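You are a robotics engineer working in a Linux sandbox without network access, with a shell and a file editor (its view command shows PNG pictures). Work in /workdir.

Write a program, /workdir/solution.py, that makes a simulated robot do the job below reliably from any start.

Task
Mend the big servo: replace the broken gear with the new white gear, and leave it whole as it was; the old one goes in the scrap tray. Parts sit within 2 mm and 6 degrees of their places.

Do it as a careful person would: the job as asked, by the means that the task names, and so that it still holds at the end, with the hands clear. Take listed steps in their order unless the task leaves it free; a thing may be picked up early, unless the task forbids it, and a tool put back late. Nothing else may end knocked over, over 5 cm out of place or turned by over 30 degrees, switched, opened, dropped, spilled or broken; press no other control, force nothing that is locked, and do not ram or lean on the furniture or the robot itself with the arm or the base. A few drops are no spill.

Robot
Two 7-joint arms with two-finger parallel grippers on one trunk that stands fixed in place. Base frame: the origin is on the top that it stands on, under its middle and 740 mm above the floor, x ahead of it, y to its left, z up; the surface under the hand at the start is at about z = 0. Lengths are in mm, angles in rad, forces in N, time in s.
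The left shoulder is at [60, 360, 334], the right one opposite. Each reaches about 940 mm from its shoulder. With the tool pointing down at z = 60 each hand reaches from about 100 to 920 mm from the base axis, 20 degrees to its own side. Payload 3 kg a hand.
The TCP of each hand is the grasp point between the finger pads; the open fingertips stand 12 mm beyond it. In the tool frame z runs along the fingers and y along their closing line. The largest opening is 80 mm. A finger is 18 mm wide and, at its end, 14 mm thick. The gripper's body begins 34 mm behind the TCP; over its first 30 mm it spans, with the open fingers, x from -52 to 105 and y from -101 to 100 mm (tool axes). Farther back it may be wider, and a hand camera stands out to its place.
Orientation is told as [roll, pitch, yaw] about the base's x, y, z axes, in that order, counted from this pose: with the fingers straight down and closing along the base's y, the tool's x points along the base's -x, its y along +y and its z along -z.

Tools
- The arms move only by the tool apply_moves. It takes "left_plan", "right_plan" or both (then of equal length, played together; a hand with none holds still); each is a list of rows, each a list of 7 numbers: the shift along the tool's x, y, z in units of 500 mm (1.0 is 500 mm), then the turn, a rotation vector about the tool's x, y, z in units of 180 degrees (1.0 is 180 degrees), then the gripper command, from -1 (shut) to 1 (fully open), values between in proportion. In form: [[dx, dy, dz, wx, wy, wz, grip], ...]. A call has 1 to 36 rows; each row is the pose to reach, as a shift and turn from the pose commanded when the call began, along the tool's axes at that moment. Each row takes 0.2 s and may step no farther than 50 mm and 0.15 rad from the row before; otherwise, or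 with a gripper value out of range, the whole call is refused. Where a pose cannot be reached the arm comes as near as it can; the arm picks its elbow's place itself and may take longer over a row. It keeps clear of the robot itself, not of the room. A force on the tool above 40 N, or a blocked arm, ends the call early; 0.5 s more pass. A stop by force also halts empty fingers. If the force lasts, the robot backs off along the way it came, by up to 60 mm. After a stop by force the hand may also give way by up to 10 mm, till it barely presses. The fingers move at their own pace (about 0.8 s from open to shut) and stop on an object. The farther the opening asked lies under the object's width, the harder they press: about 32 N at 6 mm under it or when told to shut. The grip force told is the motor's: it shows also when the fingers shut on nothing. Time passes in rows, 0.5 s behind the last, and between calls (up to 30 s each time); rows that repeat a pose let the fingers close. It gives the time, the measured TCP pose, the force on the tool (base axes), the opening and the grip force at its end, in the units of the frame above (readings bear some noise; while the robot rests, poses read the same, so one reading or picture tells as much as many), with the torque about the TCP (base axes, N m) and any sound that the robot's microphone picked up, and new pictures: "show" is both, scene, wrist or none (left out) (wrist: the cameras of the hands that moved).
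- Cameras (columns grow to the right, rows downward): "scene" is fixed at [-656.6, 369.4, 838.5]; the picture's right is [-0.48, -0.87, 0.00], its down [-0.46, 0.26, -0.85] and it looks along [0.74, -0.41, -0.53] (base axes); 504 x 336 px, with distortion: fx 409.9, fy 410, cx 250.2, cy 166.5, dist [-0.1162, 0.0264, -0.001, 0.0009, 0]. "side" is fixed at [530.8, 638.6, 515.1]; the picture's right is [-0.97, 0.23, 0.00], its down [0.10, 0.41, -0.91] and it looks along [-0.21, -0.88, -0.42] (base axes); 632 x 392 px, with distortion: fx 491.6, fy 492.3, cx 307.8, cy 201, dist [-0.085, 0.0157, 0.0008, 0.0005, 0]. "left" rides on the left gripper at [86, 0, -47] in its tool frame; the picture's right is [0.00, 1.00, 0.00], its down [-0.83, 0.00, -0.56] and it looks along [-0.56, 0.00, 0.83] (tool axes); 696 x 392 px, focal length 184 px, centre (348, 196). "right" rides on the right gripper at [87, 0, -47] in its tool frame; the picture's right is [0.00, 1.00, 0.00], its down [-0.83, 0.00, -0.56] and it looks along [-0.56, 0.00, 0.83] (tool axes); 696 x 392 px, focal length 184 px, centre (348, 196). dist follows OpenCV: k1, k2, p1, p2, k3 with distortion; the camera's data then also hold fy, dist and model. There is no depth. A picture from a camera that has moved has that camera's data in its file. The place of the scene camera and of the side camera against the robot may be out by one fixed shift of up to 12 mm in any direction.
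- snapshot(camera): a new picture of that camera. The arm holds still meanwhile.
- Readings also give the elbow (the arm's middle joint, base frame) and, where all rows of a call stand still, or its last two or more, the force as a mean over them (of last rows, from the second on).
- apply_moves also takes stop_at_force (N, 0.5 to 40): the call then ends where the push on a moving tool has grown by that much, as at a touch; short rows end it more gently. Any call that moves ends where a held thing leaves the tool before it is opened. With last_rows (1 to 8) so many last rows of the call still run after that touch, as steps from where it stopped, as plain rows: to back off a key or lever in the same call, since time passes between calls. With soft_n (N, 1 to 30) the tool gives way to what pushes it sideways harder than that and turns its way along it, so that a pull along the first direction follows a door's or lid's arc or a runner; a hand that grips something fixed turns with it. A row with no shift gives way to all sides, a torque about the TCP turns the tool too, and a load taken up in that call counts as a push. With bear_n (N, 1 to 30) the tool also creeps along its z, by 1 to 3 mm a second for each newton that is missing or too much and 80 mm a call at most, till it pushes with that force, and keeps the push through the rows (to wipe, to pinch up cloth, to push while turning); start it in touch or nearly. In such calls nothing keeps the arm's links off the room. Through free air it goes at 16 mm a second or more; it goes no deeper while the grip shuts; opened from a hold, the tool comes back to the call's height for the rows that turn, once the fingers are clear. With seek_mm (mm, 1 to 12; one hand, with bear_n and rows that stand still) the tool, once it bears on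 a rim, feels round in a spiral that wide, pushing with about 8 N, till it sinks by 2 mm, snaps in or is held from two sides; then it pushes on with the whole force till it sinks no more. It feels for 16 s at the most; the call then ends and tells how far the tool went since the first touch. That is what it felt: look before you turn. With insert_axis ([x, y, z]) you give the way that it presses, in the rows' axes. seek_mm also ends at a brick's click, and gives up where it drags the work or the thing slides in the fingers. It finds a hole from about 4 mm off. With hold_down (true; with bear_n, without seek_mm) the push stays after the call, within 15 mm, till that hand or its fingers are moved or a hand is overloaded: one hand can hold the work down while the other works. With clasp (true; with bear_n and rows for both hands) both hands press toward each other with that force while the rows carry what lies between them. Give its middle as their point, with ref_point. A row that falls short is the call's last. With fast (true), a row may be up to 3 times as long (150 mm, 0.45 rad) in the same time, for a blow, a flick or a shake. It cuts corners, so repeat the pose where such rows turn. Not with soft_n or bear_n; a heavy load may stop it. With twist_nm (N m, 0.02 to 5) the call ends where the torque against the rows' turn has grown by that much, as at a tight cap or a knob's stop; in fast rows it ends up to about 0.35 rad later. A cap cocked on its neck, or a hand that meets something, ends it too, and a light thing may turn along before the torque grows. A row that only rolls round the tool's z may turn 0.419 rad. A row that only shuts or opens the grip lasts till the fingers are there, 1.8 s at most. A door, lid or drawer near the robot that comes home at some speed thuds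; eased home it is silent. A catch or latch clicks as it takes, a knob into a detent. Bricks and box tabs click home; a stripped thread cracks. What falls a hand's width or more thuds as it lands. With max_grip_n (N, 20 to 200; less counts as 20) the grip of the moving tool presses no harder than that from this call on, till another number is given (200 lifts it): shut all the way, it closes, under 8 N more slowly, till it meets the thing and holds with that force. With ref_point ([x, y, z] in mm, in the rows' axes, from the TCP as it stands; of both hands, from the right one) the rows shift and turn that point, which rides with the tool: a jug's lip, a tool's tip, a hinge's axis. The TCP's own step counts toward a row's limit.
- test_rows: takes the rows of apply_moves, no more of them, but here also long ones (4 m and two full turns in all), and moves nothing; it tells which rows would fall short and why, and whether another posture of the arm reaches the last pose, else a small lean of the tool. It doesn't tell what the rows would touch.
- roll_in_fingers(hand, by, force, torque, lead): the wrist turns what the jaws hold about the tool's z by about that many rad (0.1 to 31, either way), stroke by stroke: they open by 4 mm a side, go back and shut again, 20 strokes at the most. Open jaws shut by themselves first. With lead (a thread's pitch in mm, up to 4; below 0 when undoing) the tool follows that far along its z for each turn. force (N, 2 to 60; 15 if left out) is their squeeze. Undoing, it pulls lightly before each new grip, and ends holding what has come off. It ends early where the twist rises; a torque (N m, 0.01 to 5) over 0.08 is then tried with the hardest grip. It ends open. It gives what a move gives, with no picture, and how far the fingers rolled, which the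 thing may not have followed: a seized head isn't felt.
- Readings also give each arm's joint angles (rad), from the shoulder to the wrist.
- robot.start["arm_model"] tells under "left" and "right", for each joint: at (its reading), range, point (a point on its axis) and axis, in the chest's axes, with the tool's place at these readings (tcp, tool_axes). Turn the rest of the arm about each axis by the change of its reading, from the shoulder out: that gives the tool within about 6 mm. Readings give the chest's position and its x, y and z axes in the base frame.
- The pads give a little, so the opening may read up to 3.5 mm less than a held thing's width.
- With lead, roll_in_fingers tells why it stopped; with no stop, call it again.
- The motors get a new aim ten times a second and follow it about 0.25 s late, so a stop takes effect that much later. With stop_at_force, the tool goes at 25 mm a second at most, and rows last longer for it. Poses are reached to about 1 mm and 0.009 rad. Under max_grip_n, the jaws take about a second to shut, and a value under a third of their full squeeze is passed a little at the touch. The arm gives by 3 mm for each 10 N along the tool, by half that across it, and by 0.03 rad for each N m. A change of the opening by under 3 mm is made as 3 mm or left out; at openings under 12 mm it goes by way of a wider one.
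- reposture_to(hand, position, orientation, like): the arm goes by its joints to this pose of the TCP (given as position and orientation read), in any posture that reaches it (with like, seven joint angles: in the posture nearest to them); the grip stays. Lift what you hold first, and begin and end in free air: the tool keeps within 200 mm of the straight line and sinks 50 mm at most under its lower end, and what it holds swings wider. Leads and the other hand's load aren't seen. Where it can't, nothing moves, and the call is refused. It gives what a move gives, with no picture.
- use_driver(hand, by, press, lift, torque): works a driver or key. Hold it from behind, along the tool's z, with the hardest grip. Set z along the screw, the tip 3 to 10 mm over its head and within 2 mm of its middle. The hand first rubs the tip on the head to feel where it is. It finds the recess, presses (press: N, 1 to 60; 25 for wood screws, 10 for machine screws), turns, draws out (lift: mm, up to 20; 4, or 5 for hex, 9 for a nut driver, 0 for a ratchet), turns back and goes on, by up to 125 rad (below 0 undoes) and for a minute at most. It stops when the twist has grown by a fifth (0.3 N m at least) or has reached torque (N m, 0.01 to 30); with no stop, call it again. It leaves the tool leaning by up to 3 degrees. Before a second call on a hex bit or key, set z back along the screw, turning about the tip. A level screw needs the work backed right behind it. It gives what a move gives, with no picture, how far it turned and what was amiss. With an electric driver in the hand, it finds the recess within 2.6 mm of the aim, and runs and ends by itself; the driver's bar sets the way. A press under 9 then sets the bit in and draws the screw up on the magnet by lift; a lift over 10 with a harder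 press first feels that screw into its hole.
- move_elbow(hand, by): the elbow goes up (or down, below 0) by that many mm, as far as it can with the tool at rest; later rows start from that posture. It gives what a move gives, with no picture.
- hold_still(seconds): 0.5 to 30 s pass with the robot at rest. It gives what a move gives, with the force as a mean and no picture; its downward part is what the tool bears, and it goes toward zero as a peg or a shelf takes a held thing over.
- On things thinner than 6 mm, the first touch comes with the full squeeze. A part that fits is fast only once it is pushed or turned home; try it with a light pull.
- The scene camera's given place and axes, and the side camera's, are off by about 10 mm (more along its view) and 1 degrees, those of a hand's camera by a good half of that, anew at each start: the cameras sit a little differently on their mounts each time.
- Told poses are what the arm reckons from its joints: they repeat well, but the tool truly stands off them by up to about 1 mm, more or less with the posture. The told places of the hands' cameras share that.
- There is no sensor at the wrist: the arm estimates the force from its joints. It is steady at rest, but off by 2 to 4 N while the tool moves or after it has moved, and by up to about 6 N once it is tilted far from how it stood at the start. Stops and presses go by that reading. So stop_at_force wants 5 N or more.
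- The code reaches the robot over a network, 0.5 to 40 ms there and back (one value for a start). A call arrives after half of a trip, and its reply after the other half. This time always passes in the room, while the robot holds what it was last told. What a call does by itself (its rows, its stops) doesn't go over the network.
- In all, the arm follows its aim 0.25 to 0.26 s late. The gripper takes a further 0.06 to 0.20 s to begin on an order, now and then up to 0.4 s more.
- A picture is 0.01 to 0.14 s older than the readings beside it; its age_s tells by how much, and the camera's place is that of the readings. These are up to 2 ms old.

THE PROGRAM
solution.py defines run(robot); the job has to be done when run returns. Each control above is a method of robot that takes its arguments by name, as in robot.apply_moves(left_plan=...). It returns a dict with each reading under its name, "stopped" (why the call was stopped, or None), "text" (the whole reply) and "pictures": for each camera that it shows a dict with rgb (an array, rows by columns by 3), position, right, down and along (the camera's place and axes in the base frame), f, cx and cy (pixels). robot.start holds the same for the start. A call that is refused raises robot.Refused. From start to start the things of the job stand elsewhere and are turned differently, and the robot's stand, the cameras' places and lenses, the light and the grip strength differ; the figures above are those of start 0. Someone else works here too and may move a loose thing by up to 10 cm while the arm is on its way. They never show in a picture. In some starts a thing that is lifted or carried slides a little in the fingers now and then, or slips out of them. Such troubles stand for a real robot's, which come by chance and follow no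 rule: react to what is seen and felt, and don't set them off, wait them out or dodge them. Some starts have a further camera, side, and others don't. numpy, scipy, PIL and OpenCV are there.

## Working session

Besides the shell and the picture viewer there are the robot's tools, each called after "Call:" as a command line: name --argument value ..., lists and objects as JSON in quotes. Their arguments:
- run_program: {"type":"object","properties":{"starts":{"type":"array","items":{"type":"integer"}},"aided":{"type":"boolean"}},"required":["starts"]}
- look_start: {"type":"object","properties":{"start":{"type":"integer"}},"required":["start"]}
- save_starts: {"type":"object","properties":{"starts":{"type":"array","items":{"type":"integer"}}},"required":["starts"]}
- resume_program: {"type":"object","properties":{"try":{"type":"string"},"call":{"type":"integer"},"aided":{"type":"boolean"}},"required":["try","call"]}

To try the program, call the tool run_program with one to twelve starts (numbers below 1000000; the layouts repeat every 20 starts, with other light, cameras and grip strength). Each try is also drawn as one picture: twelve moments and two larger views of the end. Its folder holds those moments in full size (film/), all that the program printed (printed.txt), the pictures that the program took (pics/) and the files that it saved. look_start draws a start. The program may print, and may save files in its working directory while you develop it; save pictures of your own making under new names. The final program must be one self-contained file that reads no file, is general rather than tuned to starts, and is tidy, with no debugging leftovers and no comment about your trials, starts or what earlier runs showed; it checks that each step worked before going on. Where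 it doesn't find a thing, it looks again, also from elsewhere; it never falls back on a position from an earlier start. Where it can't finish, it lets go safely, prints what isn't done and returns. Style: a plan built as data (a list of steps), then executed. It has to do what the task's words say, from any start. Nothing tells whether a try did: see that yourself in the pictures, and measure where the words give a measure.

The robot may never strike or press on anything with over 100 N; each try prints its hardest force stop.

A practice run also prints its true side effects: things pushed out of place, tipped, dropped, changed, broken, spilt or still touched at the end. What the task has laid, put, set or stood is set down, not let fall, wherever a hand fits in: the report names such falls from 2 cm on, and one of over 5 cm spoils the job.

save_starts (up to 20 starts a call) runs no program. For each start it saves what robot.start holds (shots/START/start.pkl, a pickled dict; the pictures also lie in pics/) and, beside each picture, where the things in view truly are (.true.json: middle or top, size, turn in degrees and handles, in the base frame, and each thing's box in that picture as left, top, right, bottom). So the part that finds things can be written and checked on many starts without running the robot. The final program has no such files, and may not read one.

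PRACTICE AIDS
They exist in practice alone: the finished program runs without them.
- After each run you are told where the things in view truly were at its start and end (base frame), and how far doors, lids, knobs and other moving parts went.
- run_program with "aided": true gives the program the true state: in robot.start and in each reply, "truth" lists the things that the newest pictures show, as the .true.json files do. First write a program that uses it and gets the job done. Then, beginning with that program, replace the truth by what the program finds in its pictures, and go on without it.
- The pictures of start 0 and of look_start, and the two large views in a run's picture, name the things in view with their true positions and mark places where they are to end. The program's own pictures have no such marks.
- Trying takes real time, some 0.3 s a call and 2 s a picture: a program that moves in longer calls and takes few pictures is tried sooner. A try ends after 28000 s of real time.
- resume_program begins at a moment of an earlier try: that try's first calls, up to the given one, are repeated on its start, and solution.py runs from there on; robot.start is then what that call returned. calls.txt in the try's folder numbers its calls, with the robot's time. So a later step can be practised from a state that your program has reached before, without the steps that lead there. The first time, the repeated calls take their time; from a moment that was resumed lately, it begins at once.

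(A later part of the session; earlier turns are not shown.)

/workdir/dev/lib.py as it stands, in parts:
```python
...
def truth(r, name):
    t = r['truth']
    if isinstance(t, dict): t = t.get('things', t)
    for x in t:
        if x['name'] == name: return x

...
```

Call:
run_program --starts '[0,2,3,4,5,6,7,8,9,10,11,12]' --aided true

```text
start 0: the program ran to its end; ended at 35 s after 36 calls; force stops 0; side effects: none; picture: runs/014_start0/film.png
truly, at the start (base frame, mm): white gear middle [265.0, 83.0, 11.0], turned -77.0 degrees; gear cover middle [253.0, -50.0, 63.0], turned -90.0 degrees; servo disc middle [253.0, -67.0, 84.0], turned -90.0 degrees; scrap tray top [108.0, -111.0, 4.0], turned 113.0 degrees; servo leaflet middle [563.0, -43.0, 133.0], turned -73.0 degrees
truly, at the end (base frame, mm): white gear middle [265.0, 83.0, 11.0], turned -77.0 degrees; gear cover middle [253.0, -50.0, 63.0], turned -90.0 degrees; servo disc middle [253.0, -67.0, 84.0], turned -90.0 degrees; scrap tray top [108.0, -111.0, 4.0], turned 113.0 degrees; scrap tray middle [108.0, -111.0, 10.0], turned 113.0 degrees; number two rib middle [289.0, 374.0, 18.0], turned -180.0 degrees; servo leaflet middle [563.0, -43.0, 133.0], turned -73.0 degrees; number four rib middle [223.0, 378.0, 18.0], turned -180.0 degrees; number seven rib middle [256.0, 385.0, 18.0], turned -180.0 degrees; number nine rib middle [322.0, 389.0, 18.0], turned -180.0 degrees; number five rib middle [355.0, 380.0, 18.0], turned -180.0 degrees; number one rib middle [388.0, 371.0, 18.0], turned 180.0 degrees; number eight rib middle [421.0, 387.0, 18.0], turned -180.0 degrees; number three rib middle [454.0, 376.0, 18.0], turned 180.0 degrees; number six rib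 middle [487.0, 383.0, 18.0], turned -180.0 degrees; wing tip block middle [458.0, 612.0, 8.0], turned 0.0 degrees
([265.0, 83.0, 11.0], -77.0, 0)

start 2: the program ran to its end; ended at 34 s after 36 calls; force stops 0; side effects: none; picture: runs/014_start2/film.png
truly, at the start (base frame, mm): white gear middle [196.0, 133.0, 16.0], turned -105.0 degrees; gear cover middle [203.0, 0.0, 63.0], turned -90.0 degrees; servo disc middle [203.0, -17.0, 84.0], turned -90.0 degrees; scrap tray top [296.0, 29.0, 4.0], turned -60.0 degrees; servo leaflet middle [520.0, -20.0, 133.0], turned -75.0 degrees; number six rib middle [437.0, 433.0, 18.0], turned -180.0 degrees; number three rib middle [404.0, 426.0, 18.0], turned -180.0 degrees; number eight rib middle [371.0, 437.0, 18.0], turned -180.0 degrees; number one rib middle [338.0, 422.0, 18.0], turned -180.0 degrees; number five rib middle [305.0, 431.0, 18.0], turned -180.0 degrees; number nine rib middle [272.0, 440.0, 18.0], turned -180.0 degrees; number two rib middle [239.0, 424.0, 18.0], turned -180.0 degrees
truly, at the end (base frame, mm): white gear middle [196.0, 133.0, 16.0], turned -105.0 degrees; gear cover middle [203.0, 0.0, 63.0], turned -90.0 degrees; servo disc middle [203.0, -17.0, 84.0], turned -90.0 degrees; scrap tray top [296.0, 29.0, 4.0], turned -60.0 degrees; scrap tray middle [296.0, 29.0, 10.0], turned -60.0 degrees; number two rib middle [239.0, 424.0, 18.0], turned -180.0 degrees; number four rib middle [173.0, 428.0, 18.0], turned -180.0 degrees; number seven rib middle [206.0, 435.0, 18.0], turned -180.0 degrees; number nine rib middle [272.0, 440.0, 18.0], turned -180.0 degrees; number five rib middle [305.0, 431.0, 18.0], turned -180.0 degrees; number one rib middle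 [338.0, 422.0, 18.0], turned -180.0 degrees; servo leaflet middle [520.0, -20.0, 133.0], turned -75.0 degrees; number eight rib middle [371.0, 437.0, 18.0], turned -180.0 degrees; number six rib middle [437.0, 433.0, 18.0], turned -180.0 degrees; number three rib middle [404.0, 426.0, 18.0], turned -180.0 degrees
([196.0, 133.0, 16.0], -105.0, 25)

start 3: the program ran to its end; ended at 34 s after 36 calls; force stops 0; side effects: none; picture: runs/014_start3/film.png
truly, at the start (base frame, mm): white gear middle [258.0, 193.0, 11.0], turned -97.0 degrees; gear cover middle [253.0, 50.0, 63.0], turned -90.0 degrees; servo disc middle [253.0, 33.0, 84.0], turned -90.0 degrees; scrap tray top [229.0, -176.0, 4.0], turned -102.0 degrees; servo leaflet middle [535.0, 104.0, 133.0], turned -81.0 degrees; number six rib middle [487.0, 483.0, 18.0], turned -180.0 degrees; number three rib middle [454.0, 476.0, 18.0], turned 180.0 degrees; number eight rib middle [421.0, 487.0, 18.0], turned -180.0 degrees; number one rib middle [388.0, 471.0, 18.0], turned 180.0 degrees; number five rib middle [355.0, 480.0, 18.0], turned -180.0 degrees
truly, at the end (base frame, mm): white gear middle [258.0, 193.0, 11.0], turned -97.0 degrees; gear cover middle [253.0, 50.0, 63.0], turned -90.0 degrees; servo disc middle [253.0, 33.0, 84.0], turned -90.0 degrees; scrap tray top [229.0, -176.0, 4.0], turned -102.0 degrees; servo leaflet middle [535.0, 104.0, 133.0], turned -81.0 degrees; number two rib middle [289.0, 474.0, 18.0], turned -180.0 degrees; number four rib middle [223.0, 478.0, 18.0], turned -180.0 degrees; number seven rib middle [256.0, 485.0, 18.0], turned -180.0 degrees; number nine rib middle [322.0, 489.0, 18.0], turned -180.0 degrees; number five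 rib middle [355.0, 480.0, 18.0], turned -180.0 degrees; number one rib middle [388.0, 471.0, 18.0], turned 180.0 degrees; number eight rib middle [421.0, 487.0, 18.0], turned -180.0 degrees; number three rib middle [454.0, 476.0, 18.0], turned 180.0 degrees; number six rib middle [487.0, 483.0, 18.0], turned -180.0 degrees; scrap tray middle [229.0, -176.0, 10.0], turned -102.0 degrees
([258.0, 193.0, 11.0], -97.0, 0)

start 4: the program ran to its end; ended at 35 s after 36 calls; force stops 0; side effects: none; picture: runs/014_start4/film.png
truly, at the start (base frame, mm): white gear middle [265.0, 225.0, 11.0], turned -60.0 degrees; gear cover middle [253.0, 50.0, 63.0], turned -90.0 degrees; servo disc middle [253.0, 33.0, 84.0], turned -90.0 degrees; scrap tray top [313.0, -121.0, 4.0], turned -91.0 degrees; servo leaflet middle [544.0, 106.0, 133.0], turned -105.0 degrees; scrap tray middle [313.0, -121.0, 10.0], turned -91.0 degrees; number three rib middle [454.0, 476.0, 18.0], turned 180.0 degrees; number six rib middle [487.0, 483.0, 18.0], turned -180.0 degrees; number one rib middle [388.0, 471.0, 18.0], turned 180.0 degrees; number eight rib middle [421.0, 487.0, 18.0], turned -180.0 degrees; number five rib middle [355.0, 480.0, 18.0], turned -180.0 degrees
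truly, at the end (base frame, mm): white gear middle [265.0, 225.0, 11.0], turned -60.0 degrees; gear cover middle [253.0, 50.0, 63.0], turned -90.0 degrees; servo disc middle [253.0, 33.0, 84.0], turned -90.0 degrees; scrap tray top [313.0, -121.0, 4.0], turned -91.0 degrees; number two rib middle [289.0, 474.0, 18.0], turned -180.0 degrees; number four rib middle [223.0, 478.0, 18.0], turned -180.0 degrees; number seven rib middle [256.0, 485.0, 18.0], turned -180.0 degrees; number nine rib middle [322.0, 489.0, 18.0], turned -180.0 degrees; servo leaflet middle [544.0, 106.0, 133.0], turned -105.0 degrees; number five rib middle [355.0, 480.0, 18.0], turned -180.0 degrees; number one rib middle [388.0, 471.0, 18.0], turned 180.0 degrees; number eight rib middle [421.0, 487.0, 18.0], turned -180.0 degrees; number three rib middle [454.0, 476.0, 18.0], turned 180.0 degrees; number six rib middle [487.0, 483.0, 18.0], turned -180.0 degrees; scrap tray middle [313.0, -121.0, 10.0], turned -91.0 degrees
([265.0, 225.0, 11.0], -60.0, 0)

start 5: the program ran to its end; ended at 36 s after 36 calls; force stops 0; side effects: none; picture: runs/014_start5/film.png
truly, at the start (base frame, mm): white gear middle [228.0, 162.0, 11.0], turned -97.0 degrees; gear cover middle [253.0, 0.0, 63.0], turned -90.0 degrees; servo disc middle [253.0, -17.0, 84.0], turned -90.0 degrees; scrap tray top [173.0, -209.0, 4.0], turned -80.0 degrees; servo leaflet middle [531.0, -56.0, 133.0], turned -104.0 degrees; number six rib middle [487.0, 433.0, 18.0], turned -180.0 degrees; number three rib middle [454.0, 426.0, 18.0], turned 180.0 degrees
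truly, at the end (base frame, mm): white gear middle [228.0, 162.0, 11.0], turned -97.0 degrees; gear cover middle [253.0, 0.0, 63.0], turned -90.0 degrees; servo disc middle [253.0, -17.0, 84.0], turned -90.0 degrees; scrap tray top [173.0, -209.0, 4.0], turned -80.0 degrees; number four rib middle [223.0, 428.0, 18.0], turned -180.0 degrees; number two rib middle [289.0, 424.0, 18.0], turned -180.0 degrees; number seven rib middle [256.0, 435.0, 18.0], turned -180.0 degrees; number nine rib middle [322.0, 439.0, 18.0], turned -180.0 degrees; number five rib middle [355.0, 430.0, 18.0], turned -180.0 degrees; number one rib middle [388.0, 421.0, 18.0], turned 180.0 degrees; number eight rib middle [421.0, 437.0, 18.0], turned -180.0 degrees; servo leaflet middle [531.0, -56.0, 133.0], turned -104.0 degrees; number three rib middle [454.0, 426.0, 18.0], turned 180.0 degrees; number six rib middle [487.0, 433.0, 18.0], turned -180.0 degrees; scrap tray middle [173.0, -209.0, 10.0], turned -80.0 degrees
([228.0, 162.0, 11.0], -97.0, 0)

start 6: the program ran to its end; ended at 35 s after 36 calls; force stops 0; side effects: none; picture: runs/014_start6/film.png
truly, at the start (base frame, mm): white gear middle [257.0, 199.0, 11.0], turned -99.0 degrees; gear cover middle [253.0, 50.0, 63.0], turned -90.0 degrees; servo disc middle [253.0, 33.0, 84.0], turned -90.0 degrees; scrap tray top [273.0, -93.0, 4.0], turned -106.0 degrees; servo leaflet middle [518.0, -78.0, 133.0], turned -71.0 degrees; number six rib middle [487.0, 483.0, 18.0], turned -180.0 degrees; number three rib middle [454.0, 476.0, 18.0], turned 180.0 degrees; number eight rib middle [421.0, 487.0, 18.0], turned -180.0 degrees; number one rib middle [388.0, 471.0, 18.0], turned 180.0 degrees
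truly, at the end (base frame, mm): white gear middle [257.0, 199.0, 11.0], turned -99.0 degrees; gear cover middle [253.0, 50.0, 63.0], turned -90.0 degrees; servo disc middle [253.0, 33.0, 84.0], turned -90.0 degrees; scrap tray top [273.0, -93.0, 4.0], turned -106.0 degrees; number two rib middle [289.0, 474.0, 18.0], turned -180.0 degrees; number four rib middle [223.0, 478.0, 18.0], turned -180.0 degrees; number seven rib middle [256.0, 485.0, 18.0], turned -180.0 degrees; scrap tray middle [273.0, -93.0, 10.0], turned -106.0 degrees; number nine rib middle [322.0, 489.0, 18.0], turned -180.0 degrees; number five rib middle [355.0, 480.0, 18.0], turned -180.0 degrees; number one rib middle [388.0, 471.0, 18.0], turned 180.0 degrees; number eight rib middle [421.0, 487.0, 18.0], turned -180.0 degrees; number three rib middle [454.0, 476.0, 18.0], turned 180.0 degrees; servo leaflet middle [518.0, -78.0, 133.0], turned -71.0 degrees; number six rib middle [487.0, 483.0, 18.0], turned -180.0 degrees
([257.0, 199.0, 11.0], -99.0, 0)

start 7: the program crashed; ended at 32 s after 33 calls; force stops 0; side effects: none; picture: runs/014_start7/film.png
truly, at the start (base frame, mm): white gear middle [232.0, 224.0, 15.0], turned -97.0 degrees; gear cover middle [253.0, 50.0, 63.0], turned -90.0 degrees; servo disc middle [253.0, 33.0, 84.0], turned -90.0 degrees; scrap tray top [289.0, -88.0, 4.0], turned 107.0 degrees; number six rib middle [487.0, 483.0, 18.0], turned -180.0 degrees; number three rib middle [454.0, 476.0, 18.0], turned 180.0 degrees; servo leaflet middle [527.0, -9.0, 133.0], turned -87.0 degrees; number eight rib middle [421.0, 487.0, 18.0], turned -180.0 degrees; number one rib middle [388.0, 471.0, 18.0], turned 180.0 degrees; number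 five rib middle [355.0, 480.0, 18.0], turned -180.0 degrees; number nine rib middle [322.0, 489.0, 18.0], turned -180.0 degrees; number two rib middle [289.0, 474.0, 18.0], turned -180.0 degrees
truly, at the end (base frame, mm): white gear middle [232.0, 224.0, 15.0], turned -97.0 degrees; gear cover middle [253.0, 50.0, 63.0], turned -90.0 degrees; servo disc middle [253.0, 33.0, 84.0], turned -90.0 degrees; scrap tray top [289.0, -88.0, 4.0], turned 107.0 degrees; number four rib middle [223.0, 478.0, 18.0], turned -180.0 degrees; number two rib middle [289.0, 474.0, 18.0], turned -180.0 degrees; number seven rib middle [256.0, 485.0, 18.0], turned -180.0 degrees; number nine rib middle [322.0, 489.0, 18.0], turned -180.0 degrees; number five rib middle [355.0, 480.0, 18.0], turned -180.0 degrees; number one rib middle [388.0, 471.0, 18.0], turned 180.0 degrees; number eight rib middle [421.0, 487.0, 18.0], turned -180.0 degrees; number three rib middle [454.0, 476.0, 18.0], turned 180.0 degrees; number six rib middle [487.0, 483.0, 18.0], turned -180.0 degrees; scrap tray middle [289.0, -88.0, 10.0], turned 107.0 degrees; servo leaflet middle [527.0, -9.0, 133.0], turned -87.0 degrees
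, -0.044, 1.265, -0.147]
left_elbow: [-42.9, 356.9, 643.9]
right_position: [238.6, 293.3, 118.7]
right_orientation: [0.0, 0.002, 1.573]
right_contact_force: [0.2, -0.2, -1.0]
right_torque: [0.06, 0.0, -0.09]
right_gripper_width: 79.9
right_grip_force: 0.0
right_joint angles: [0.857, 0.733, 0.52, 1.676, -0.456, 0.86, -0.002]
right_elbow: [201.9, -132.9, 520.9]
right hand out of reach, approached as far as the arm can: row 3 (row 3: the arm would meet the other arm; short by 21.0 mm and 0.0 rad)
right joints allow a turn about the tool's z of: [0.0, -3.84]
chest position: [-0.2, -0.1, 334.0]
chest axes: [[1.0, 0.0001, 0.0], [-0.0001, 1.0, 0.0], [0.0, 0.0, 1.0]]
head pan, tilt: [0.129, 1.168]
   >> right hand out of reach, approached as far as the arm can: row 1 (row 1: the arm would meet the robot's body; short by 30.0 mm and 0.0 rad)
Traceback (most recent call last):
  File "solution.py", line 99, in run
    A.go([*g[:2], 50], Y(90)); A.snap('g1'); print(one(A, 'white gear'))
    ~~~~^^^^^^^^^^^^^^^^^^^^^
  File "solution.py", line 48, in go
    if np.linalg.norm(s.p - s.pos()) > 13 and not ('bear_n' in kw or 'soft_n' in kw): raise RuntimeError('short ' + s.last['text'])
                                                                                      ^^^^^^^^^^^^^^^^^^^^^^^^^^^^^^^^^^^^^^^^^^^^^
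RuntimeError: short time: 32.2
left_position: [430.1, 429.8, 399.7]
left_orientation: [0.0, 0.0, 0.0]
left_contact_force: [0.5, 1.2, -1.3]
left_torque: [-0.27, -0.01, 0.09]
left_gripper_width: 79.9
left_grip_force: 0.1
left_joint angles: [-0.094, -0.576, -0.077, 2.452, -0.044, 1.265, -0.145]
left_elbow: [-42.9, 356.9, 643.9]
right_position: [238.1, 291.6, 117.0]
right_orientation: [0.0, 0.0, 1.573]
right_contact_force: [-0.2, 1.5, -0.5]
right_torque: [-0.19, -0.07, -0.06]
right_gripper_width: 79.9
right_grip_force: 0.1
right_joint angles: [0.855, 0.73, 0.52, 1.686, -0.457, 0.85, 0.0]
right_elbow: [202.2, -134.0, 522.1]
right hand out of reach, approached as far as the arm can: row 1 (row 1: the arm would meet the robot's body; short by 30.0 mm and 0.0 rad)
right joints allow a turn about the tool's z of: [0.0, -2.443]
chest position: [-0.2, -0.1, 334.0]
chest axes: [[1.0, 0.0, 0.0], [0.0, 1.0, 0.0], [0.0, 0.0, 1.0]]
head pan, tilt: [0.129, 1.168]

start 8: the program crashed; ended at 33 s after 33 calls; force stops 0; side effects: none; picture: runs/014_start8/film.png
truly, at the start (base frame, mm): white gear middle [217.0, 238.0, 15.0], turned -92.0 degrees; gear cover middle [253.0, 50.0, 63.0], turned -90.0 degrees; servo disc middle [253.0, 33.0, 84.0], turned -90.0 degrees; scrap tray top [268.0, -113.0, 4.0], turned -163.0 degrees; servo leaflet middle [556.0, -49.0, 133.0], turned -87.0 degrees; number three rib middle [454.0, 476.0, 18.0], turned -180.0 degrees; number six rib middle [487.0, 483.0, 18.0], turned -180.0 degrees; number eight rib middle [421.0, 487.0, 18.0], turned -180.0 degrees; number one rib middle [388.0, 472.0, 18.0], turned -180.0 degrees; number five rib middle [355.0, 481.0, 18.0], turned -180.0 degrees; number nine rib middle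 [322.0, 490.0, 18.0], turned -180.0 degrees; number two rib middle [289.0, 474.0, 18.0], turned -180.0 degrees; number seven rib middle [256.0, 485.0, 18.0], turned -180.0 degrees; number four rib middle [223.0, 478.0, 18.0], turned -180.0 degrees; scrap tray middle [268.0, -113.0, 10.0], turned -163.0 degrees
truly, at the end (base frame, mm): white gear middle [217.0, 238.0, 15.0], turned -92.0 degrees; gear cover middle [253.0, 50.0, 63.0], turned -90.0 degrees; servo disc middle [253.0, 33.0, 84.0], turned -90.0 degrees; scrap tray top [268.0, -113.0, 4.0], turned -163.0 degrees; number four rib middle [223.0, 478.0, 18.0], turned -180.0 degrees; number two rib middle [289.0, 474.0, 18.0], turned -180.0 degrees; number seven rib middle [256.0, 485.0, 18.0], turned -180.0 degrees; number nine rib middle [322.0, 490.0, 18.0], turned -180.0 degrees; number five rib middle [355.0, 481.0, 18.0], turned -180.0 degrees; number one rib middle [388.0, 472.0, 18.0], turned -180.0 degrees; number eight rib middle [421.0, 487.0, 18.0], turned -180.0 degrees; number three rib middle [454.0, 476.0, 18.0], turned -180.0 degrees; number six rib middle [487.0, 483.0, 18.0], turned -180.0 degrees; scrap tray middle [268.0, -113.0, 10.0], turned -163.0 degrees
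ft_joint angles: [-0.031, -0.576, -0.127, 2.449, -0.073, 1.267, -0.115]
left_elbow: [-43.9, 367.2, 643.9]
right_position: [227.1, 303.7, 118.8]
right_orientation: [-0.002, -0.001, 1.569]
right_contact_force: [0.7, -0.3, -0.4]
right_torque: [0.02, 0.1, 0.06]
right_gripper_width: 80.1
right_grip_force: 0.1
right_joint angles: [0.775, 0.805, 0.661, 1.632, -0.595, 0.913, 0.091]
right_elbow: [220.1, -133.1, 506.2]
right hand out of reach, approached as far as the arm can: row 3 (row 3: the arm would meet the robot's body; short by 25.0 mm and 0.0 rad)
right joints allow a turn about the tool's z of: [0.0, -4.014]
chest position: [0.1, -0.1, 334.0]
chest axes: [[1.0, 0.0001, 0.0], [-0.0001, 1.0, 0.0], [0.0, 0.0, 1.0]]
   >> right hand out of reach, approached as far as the arm can: row 1 (row 1: the arm would meet the robot's body; short by 32.0 mm and 0.0 rad)
Traceback (most recent call last):
  File "solution.py", line 99, in run
    A.go([*g[:2], 50], Y(90)); A.snap('g1'); print(one(A, 'white gear'))
    ~~~~^^^^^^^^^^^^^^^^^^^^^
  File "solution.py", line 48, in go
    if np.linalg.norm(s.p - s.pos()) > 13 and not ('bear_n' in kw or 'soft_n' in kw): raise RuntimeError('short ' + s.last['text'])
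                                                                                      ^^^^^^^^^^^^^^^^^^^^^^^^^^^^^^^^^^^^^^^^^^^^^
RuntimeError: short time: 32.9
left_position: [431.2, 429.0, 399.9]
left_orientation: [0.0, 0.002, 0.002]
left_contact_force: [-1.4, 1.3, 0.3]
left_torque: [-0.21, -0.02, 0.03]
left_gripper_width: 80.1
left_grip_force: 0.1
left_joint angles: [-0.031, -0.576, -0.127, 2.447, -0.073, 1.267, -0.115]
left_elbow: [-43.9, 367.2, 643.9]
right_position: [226.7, 304.5, 118.2]
right_orientation: [0.0, -0.001, 1.569]
right_contact_force: [0.7, 0.2, -0.2]
right_torque: [-0.05, -0.05, 0.09]
right_gripper_width: 80.1
right_grip_force: 0.0
right_joint angles: [0.777, 0.808, 0.66, 1.628, -0.595, 0.913, 0.091]
right_elbow: [219.0, -132.0, 505.1]
right hand out of reach, approached as far as the arm can: row 1 (row 1: the arm would meet the robot's body; short by 32.0 mm and 0.0 rad)
right joints allow a turn about the tool's z of: [0.0, -4.014]
chest position: [0.1, -0.1, 334.0]
chest axes: [[1.0, 0.0, 0.0], [0.0, 1.0, 0.0], [0.0, 0.0, 1.0]]

start 9: the program ran to its end; ended at 34 s after 36 calls; force stops 0; side effects: none; picture: runs/014_start9/film.png
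truly, at the start (base frame, mm): white gear middle [255.0, 143.0, 15.0], turned -65.0 degrees; gear cover middle [203.0, 0.0, 63.0], turned -90.0 degrees; servo disc middle [203.0, -17.0, 84.0], turned -90.0 degrees; scrap tray top [148.0, -212.0, 4.0], turned -78.0 degrees; servo leaflet middle [460.0, -32.0, 133.0], turned -96.0 degrees
truly, at the end (base frame, mm): white gear middle [255.0, 143.0, 15.0], turned -65.0 degrees; gear cover middle [203.0, 0.0, 63.0], turned -90.0 degrees; servo disc middle [203.0, -17.0, 84.0], turned -90.0 degrees; scrap tray top [148.0, -212.0, 4.0], turned -78.0 degrees; servo leaflet middle [460.0, -32.0, 133.0], turned -96.0 degrees; number two rib middle [239.0, 424.0, 18.0], turned -180.0 degrees; number five rib middle [305.0, 430.0, 18.0], turned -180.0 degrees; number one rib middle [338.0, 421.0, 18.0], turned 180.0 degrees; number seven rib middle [206.0, 435.0, 18.0], turned -180.0 degrees; number nine rib middle [272.0, 439.0, 18.0], turned -180.0 degrees; number four rib middle [173.0, 428.0, 18.0], turned -180.0 degrees; number eight rib middle [371.0, 437.0, 18.0], turned -180.0 degrees; number three rib middle [404.0, 426.0, 18.0], turned 180.0 degrees; number six rib middle [437.0, 433.0, 18.0], turned -180.0 degrees; scrap tray middle [148.0, -212.0, 10.0], turned -78.0 degrees
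([255.0, 143.0, 15.0], -65.0, 22)

start 10: the program crashed; ended at 33 s after 33 calls; force stops 0; side effects: none; picture: runs/014_start10/film.png
truly, at the start (base frame, mm): white gear middle [182.0, 217.0, 11.0], turned -105.0 degrees; gear cover middle [203.0, 50.0, 63.0], turned -90.0 degrees; servo disc middle [203.0, 33.0, 84.0], turned -90.0 degrees; scrap tray top [310.0, -43.0, 4.0], turned -68.0 degrees; servo leaflet middle [507.0, -69.0, 133.0], turned -96.0 degrees; number six rib middle [437.0, 483.0, 18.0], turned -180.0 degrees; number three rib middle [404.0, 476.0, 18.0], turned -180.0 degrees; number eight rib middle [371.0, 487.0, 18.0], turned -180.0 degrees; number one rib middle [338.0, 472.0, 18.0], turned -180.0 degrees; number five rib middle [305.0, 481.0, 18.0], turned -180.0 degrees; number nine rib middle [272.0, 490.0, 18.0], turned -180.0 degrees; scrap tray middle [310.0, -43.0, 10.0], turned -68.0 degrees; number two rib middle [239.0, 474.0, 18.0], turned -180.0 degrees
truly, at the end (base frame, mm): white gear middle [182.0, 217.0, 11.0], turned -105.0 degrees; gear cover middle [203.0, 50.0, 63.0], turned -90.0 degrees; servo disc middle [203.0, 33.0, 84.0], turned -90.0 degrees; scrap tray top [310.0, -43.0, 4.0], turned -68.0 degrees; number two rib middle [239.0, 474.0, 18.0], turned -180.0 degrees; number four rib middle [173.0, 478.0, 18.0], turned -180.0 degrees; number seven rib middle [206.0, 485.0, 18.0], turned -180.0 degrees; number nine rib middle [272.0, 490.0, 18.0], turned -180.0 degrees; number five rib middle [305.0, 481.0, 18.0], turned -180.0 degrees; number one rib middle [338.0, 472.0, 18.0], turned -180.0 degrees; number eight rib middle [371.0, 487.0, 18.0], turned -180.0 degrees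; number three rib middle [404.0, 476.0, 18.0], turned -180.0 degrees; number six rib middle [437.0, 483.0, 18.0], turned -180.0 degrees; scrap tray middle [310.0, -43.0, 10.0], turned -68.0 degrees
grip_force: 0.1
left_joint angles: [-0.033, -0.579, -0.129, 2.45, -0.073, 1.267, -0.117]
left_elbow: [-45.1, 367.1, 642.9]
right_position: [194.8, 272.2, 127.4]
right_orientation: [0.002, 0.002, 1.569]
right_contact_force: [-0.3, -0.9, -1.0]
right_torque: [0.09, -0.02, -0.03]
right_gripper_width: 80.1
right_grip_force: 0.0
right_joint angles: [0.787, 0.67, 0.635, 1.812, -0.52, 0.834, 0.11]
right_elbow: [201.0, -149.0, 539.8]
right hand out of reach, approached as far as the arm can: row 2 (row 2: the arm would meet the robot's body; short by 10.0 mm and 0.0 rad)
right joints allow a turn about the tool's z of: [0.0, -1.92]
chest position: [0.0, 0.0, 333.9]
chest axes: [[1.0, 0.0, 0.0], [0.0, 1.0, 0.0], [0.0, 0.0, 1.0]]
   >> right hand out of reach, approached as far as the arm can: row 1 (row 1: the arm would meet the robot's body; short by 21.0 mm and 0.0 rad)
Traceback (most recent call last):
  File "solution.py", line 99, in run
    A.go([*g[:2], 50], Y(90)); A.snap('g1'); print(one(A, 'white gear'))
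    ~~~~^^^^^^^^^^^^^^^^^^^^^
  File "solution.py", line 48, in go
    if np.linalg.norm(s.p - s.pos()) > 13 and not ('bear_n' in kw or 'soft_n' in kw): raise RuntimeError('short ' + s.last['text'])
                                                                                      ^^^^^^^^^^^^^^^^^^^^^^^^^^^^^^^^^^^^^^^^^^^^^
RuntimeError: short time: 32.7
left_position: [430.2, 429.6, 399.8]
left_orientation: [0.0, 0.0, 0.002]
left_contact_force: [-1.5, 0.9, -2.2]
left_torque: [-0.22, -0.17, 0.14]
left_gripper_width: 80.1
left_grip_force: 0.1
left_joint angles: [-0.033, -0.579, -0.129, 2.45, -0.073, 1.267, -0.117]
left_elbow: [-45.1, 367.1, 642.9]
right_position: [193.7, 265.6, 119.0]
right_orientation: [0.0, 0.0, 1.569]
right_contact_force: [-0.3, 0.6, -0.9]
right_torque: [-0.12, 0.08, 0.06]
right_gripper_width: 80.1
right_grip_force: 0.0
right_joint angles: [0.784, 0.667, 0.63, 1.843, -0.529, 0.805, 0.119]
right_elbow: [201.1, -150.8, 540.8]
right hand out of reach, approached as far as the arm can: row 1 (row 1: the arm would meet the robot's body; short by 21.0 mm and 0.0 rad)
right joints allow a turn about the tool's z of: [0.0, -1.92]
chest position: [0.0, 0.0, 333.9]
chest axes: [[1.0, 0.0, 0.0], [0.0, 1.0, 0.0], [0.0, 0.0, 1.0]]

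start 11: the program ran to its end; ended at 35 s after 36 calls; force stops 0; side effects: none; picture: runs/014_start11/film.png
truly, at the start (base frame, mm): white gear middle [254.0, 210.0, 11.0], turned -113.0 degrees; gear cover middle [253.0, 50.0, 63.0], turned -90.0 degrees; servo disc middle [253.0, 33.0, 84.0], turned -90.0 degrees; scrap tray top [318.0, -134.0, 4.0], turned -78.0 degrees; servo leaflet middle [519.0, -68.0, 133.0], turned -101.0 degrees; number three rib middle [454.0, 476.0, 18.0], turned -180.0 degrees; number six rib middle [487.0, 483.0, 18.0], turned -180.0 degrees; number one rib middle [388.0, 472.0, 18.0], turned -180.0 degrees; number eight rib middle [421.0, 487.0, 18.0], turned -180.0 degrees
truly, at the end (base frame, mm): white gear middle [254.0, 210.0, 11.0], turned -113.0 degrees; gear cover middle [253.0, 50.0, 63.0], turned -90.0 degrees; servo disc middle [253.0, 33.0, 84.0], turned -90.0 degrees; scrap tray top [318.0, -134.0, 4.0], turned -78.0 degrees; number two rib middle [289.0, 474.0, 18.0], turned -180.0 degrees; number four rib middle [223.0, 478.0, 18.0], turned -180.0 degrees; number seven rib middle [256.0, 485.0, 18.0], turned -180.0 degrees; number nine rib middle [322.0, 490.0, 18.0], turned -180.0 degrees; number five rib middle [355.0, 481.0, 18.0], turned -180.0 degrees; number one rib middle [388.0, 472.0, 18.0], turned -180.0 degrees; number eight rib middle [421.0, 487.0, 18.0], turned -180.0 degrees; number three rib middle [454.0, 476.0, 18.0], turned -180.0 degrees; scrap tray middle [318.0, -134.0, 10.0], turned -78.0 degrees; servo leaflet middle [519.0, -68.0, 133.0], turned -101.0 degrees; number six rib middle [487.0, 483.0, 18.0], turned -180.0 degrees
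([254.0, 210.0, 11.0], -113.0, 0)

start 12: the program ran to its end; ended at 35 s after 36 calls; force stops 0; side effects: none; picture: runs/014_start12/film.png
truly, at the start (base frame, mm): white gear middle [304.0, 239.0, 15.0], turned -84.0 degrees; gear cover middle [253.0, 50.0, 63.0], turned -90.0 degrees; servo disc middle [253.0, 33.0, 84.0], turned -90.0 degrees; scrap tray top [337.0, -43.0, 4.0], turned -151.0 degrees; servo leaflet middle [537.0, 100.0, 133.0], turned -95.0 degrees; number six rib middle [487.0, 483.0, 18.0], turned -180.0 degrees; number three rib middle [454.0, 476.0, 18.0], turned 180.0 degrees
truly, at the end (base frame, mm): white gear middle [304.0, 239.0, 15.0], turned -84.0 degrees; gear cover middle [253.0, 50.0, 63.0], turned -90.0 degrees; servo disc middle [253.0, 33.0, 84.0], turned -90.0 degrees; scrap tray top [337.0, -43.0, 4.0], turned -151.0 degrees; servo leaflet middle [537.0, 100.0, 133.0], turned -95.0 degrees; number two rib middle [289.0, 474.0, 18.0], turned -180.0 degrees; number five rib middle [355.0, 480.0, 18.0], turned -180.0 degrees; number one rib middle [388.0, 471.0, 18.0], turned 180.0 degrees; number seven rib middle [256.0, 485.0, 18.0], turned -180.0 degrees; number nine rib middle [322.0, 489.0, 18.0], turned -180.0 degrees; number four rib middle [223.0, 478.0, 18.0], turned -180.0 degrees; number eight rib middle [421.0, 487.0, 18.0], turned -180.0 degrees; number three rib middle [454.0, 476.0, 18.0], turned 180.0 degrees; scrap tray middle [337.0, -43.0, 10.0], turned -151.0 degrees; number six rib middle [487.0, 483.0, 18.0], turned -180.0 degrees
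([304.0, 239.0, 15.0], -84.0, 24)
```

```bash
cd /workdir
cat > dev/pm.py <<'EOF'
import sys,cv2,numpy as np,pickle,os
# usage: pm.py out cols scale gamma x0 y0 x1 y1 pkl-files...
out=sys.argv[1]; cols=int(sys.argv[2]); sc=float(sys.argv[3]); g=float(sys.argv[4]); x0,y0,x1,y1=map(int,sys.argv[5:9])
ims=[]
for f in sys.argv[9:]:
    if not os.path.exists(f): continue
    im=(pickle.load(open(f,'rb'))['rgb'][:,:,::-1] if f.endswith('pkl') else cv2.imread(f))[y0:y1,x0:x1]
    im=((im/255.)**g*255).astype(np.uint8)
    im=cv2.resize(im,None,fx=sc,fy=sc,interpolation=cv2.INTER_CUBIC if sc>=1 else cv2.INTER_AREA)
    cv2.putText(im,'/'.join(f.split('/')[-2:])[:-4],(4,14),0,0.45,(0,255,255),1)
    ims.append(im)
while len(ims)%cols: ims.append(np.zeros_like(ims[0]))
cv2.imwrite(out,np.vstack([np.hstack(ims[i:i+cols]) for i in range(0,len(ims),cols)]))
EOF
python3 dev/pm.py v/a.png 2 1 1 0 0 696 392 runs/014_start{0,9,12}/ov{0,1}.pkl;  python3 dev/pm.py v/b.png 4 2 0.8 260 0 436 145 runs/014_start{0,2,3,4,5,6,9,11,12}/g0.pkl runs/014_start{0,4,9}/cal0.pkl runs/014_start{2,6,10,12}/cal0.pkl
```

```text
(no output)
```

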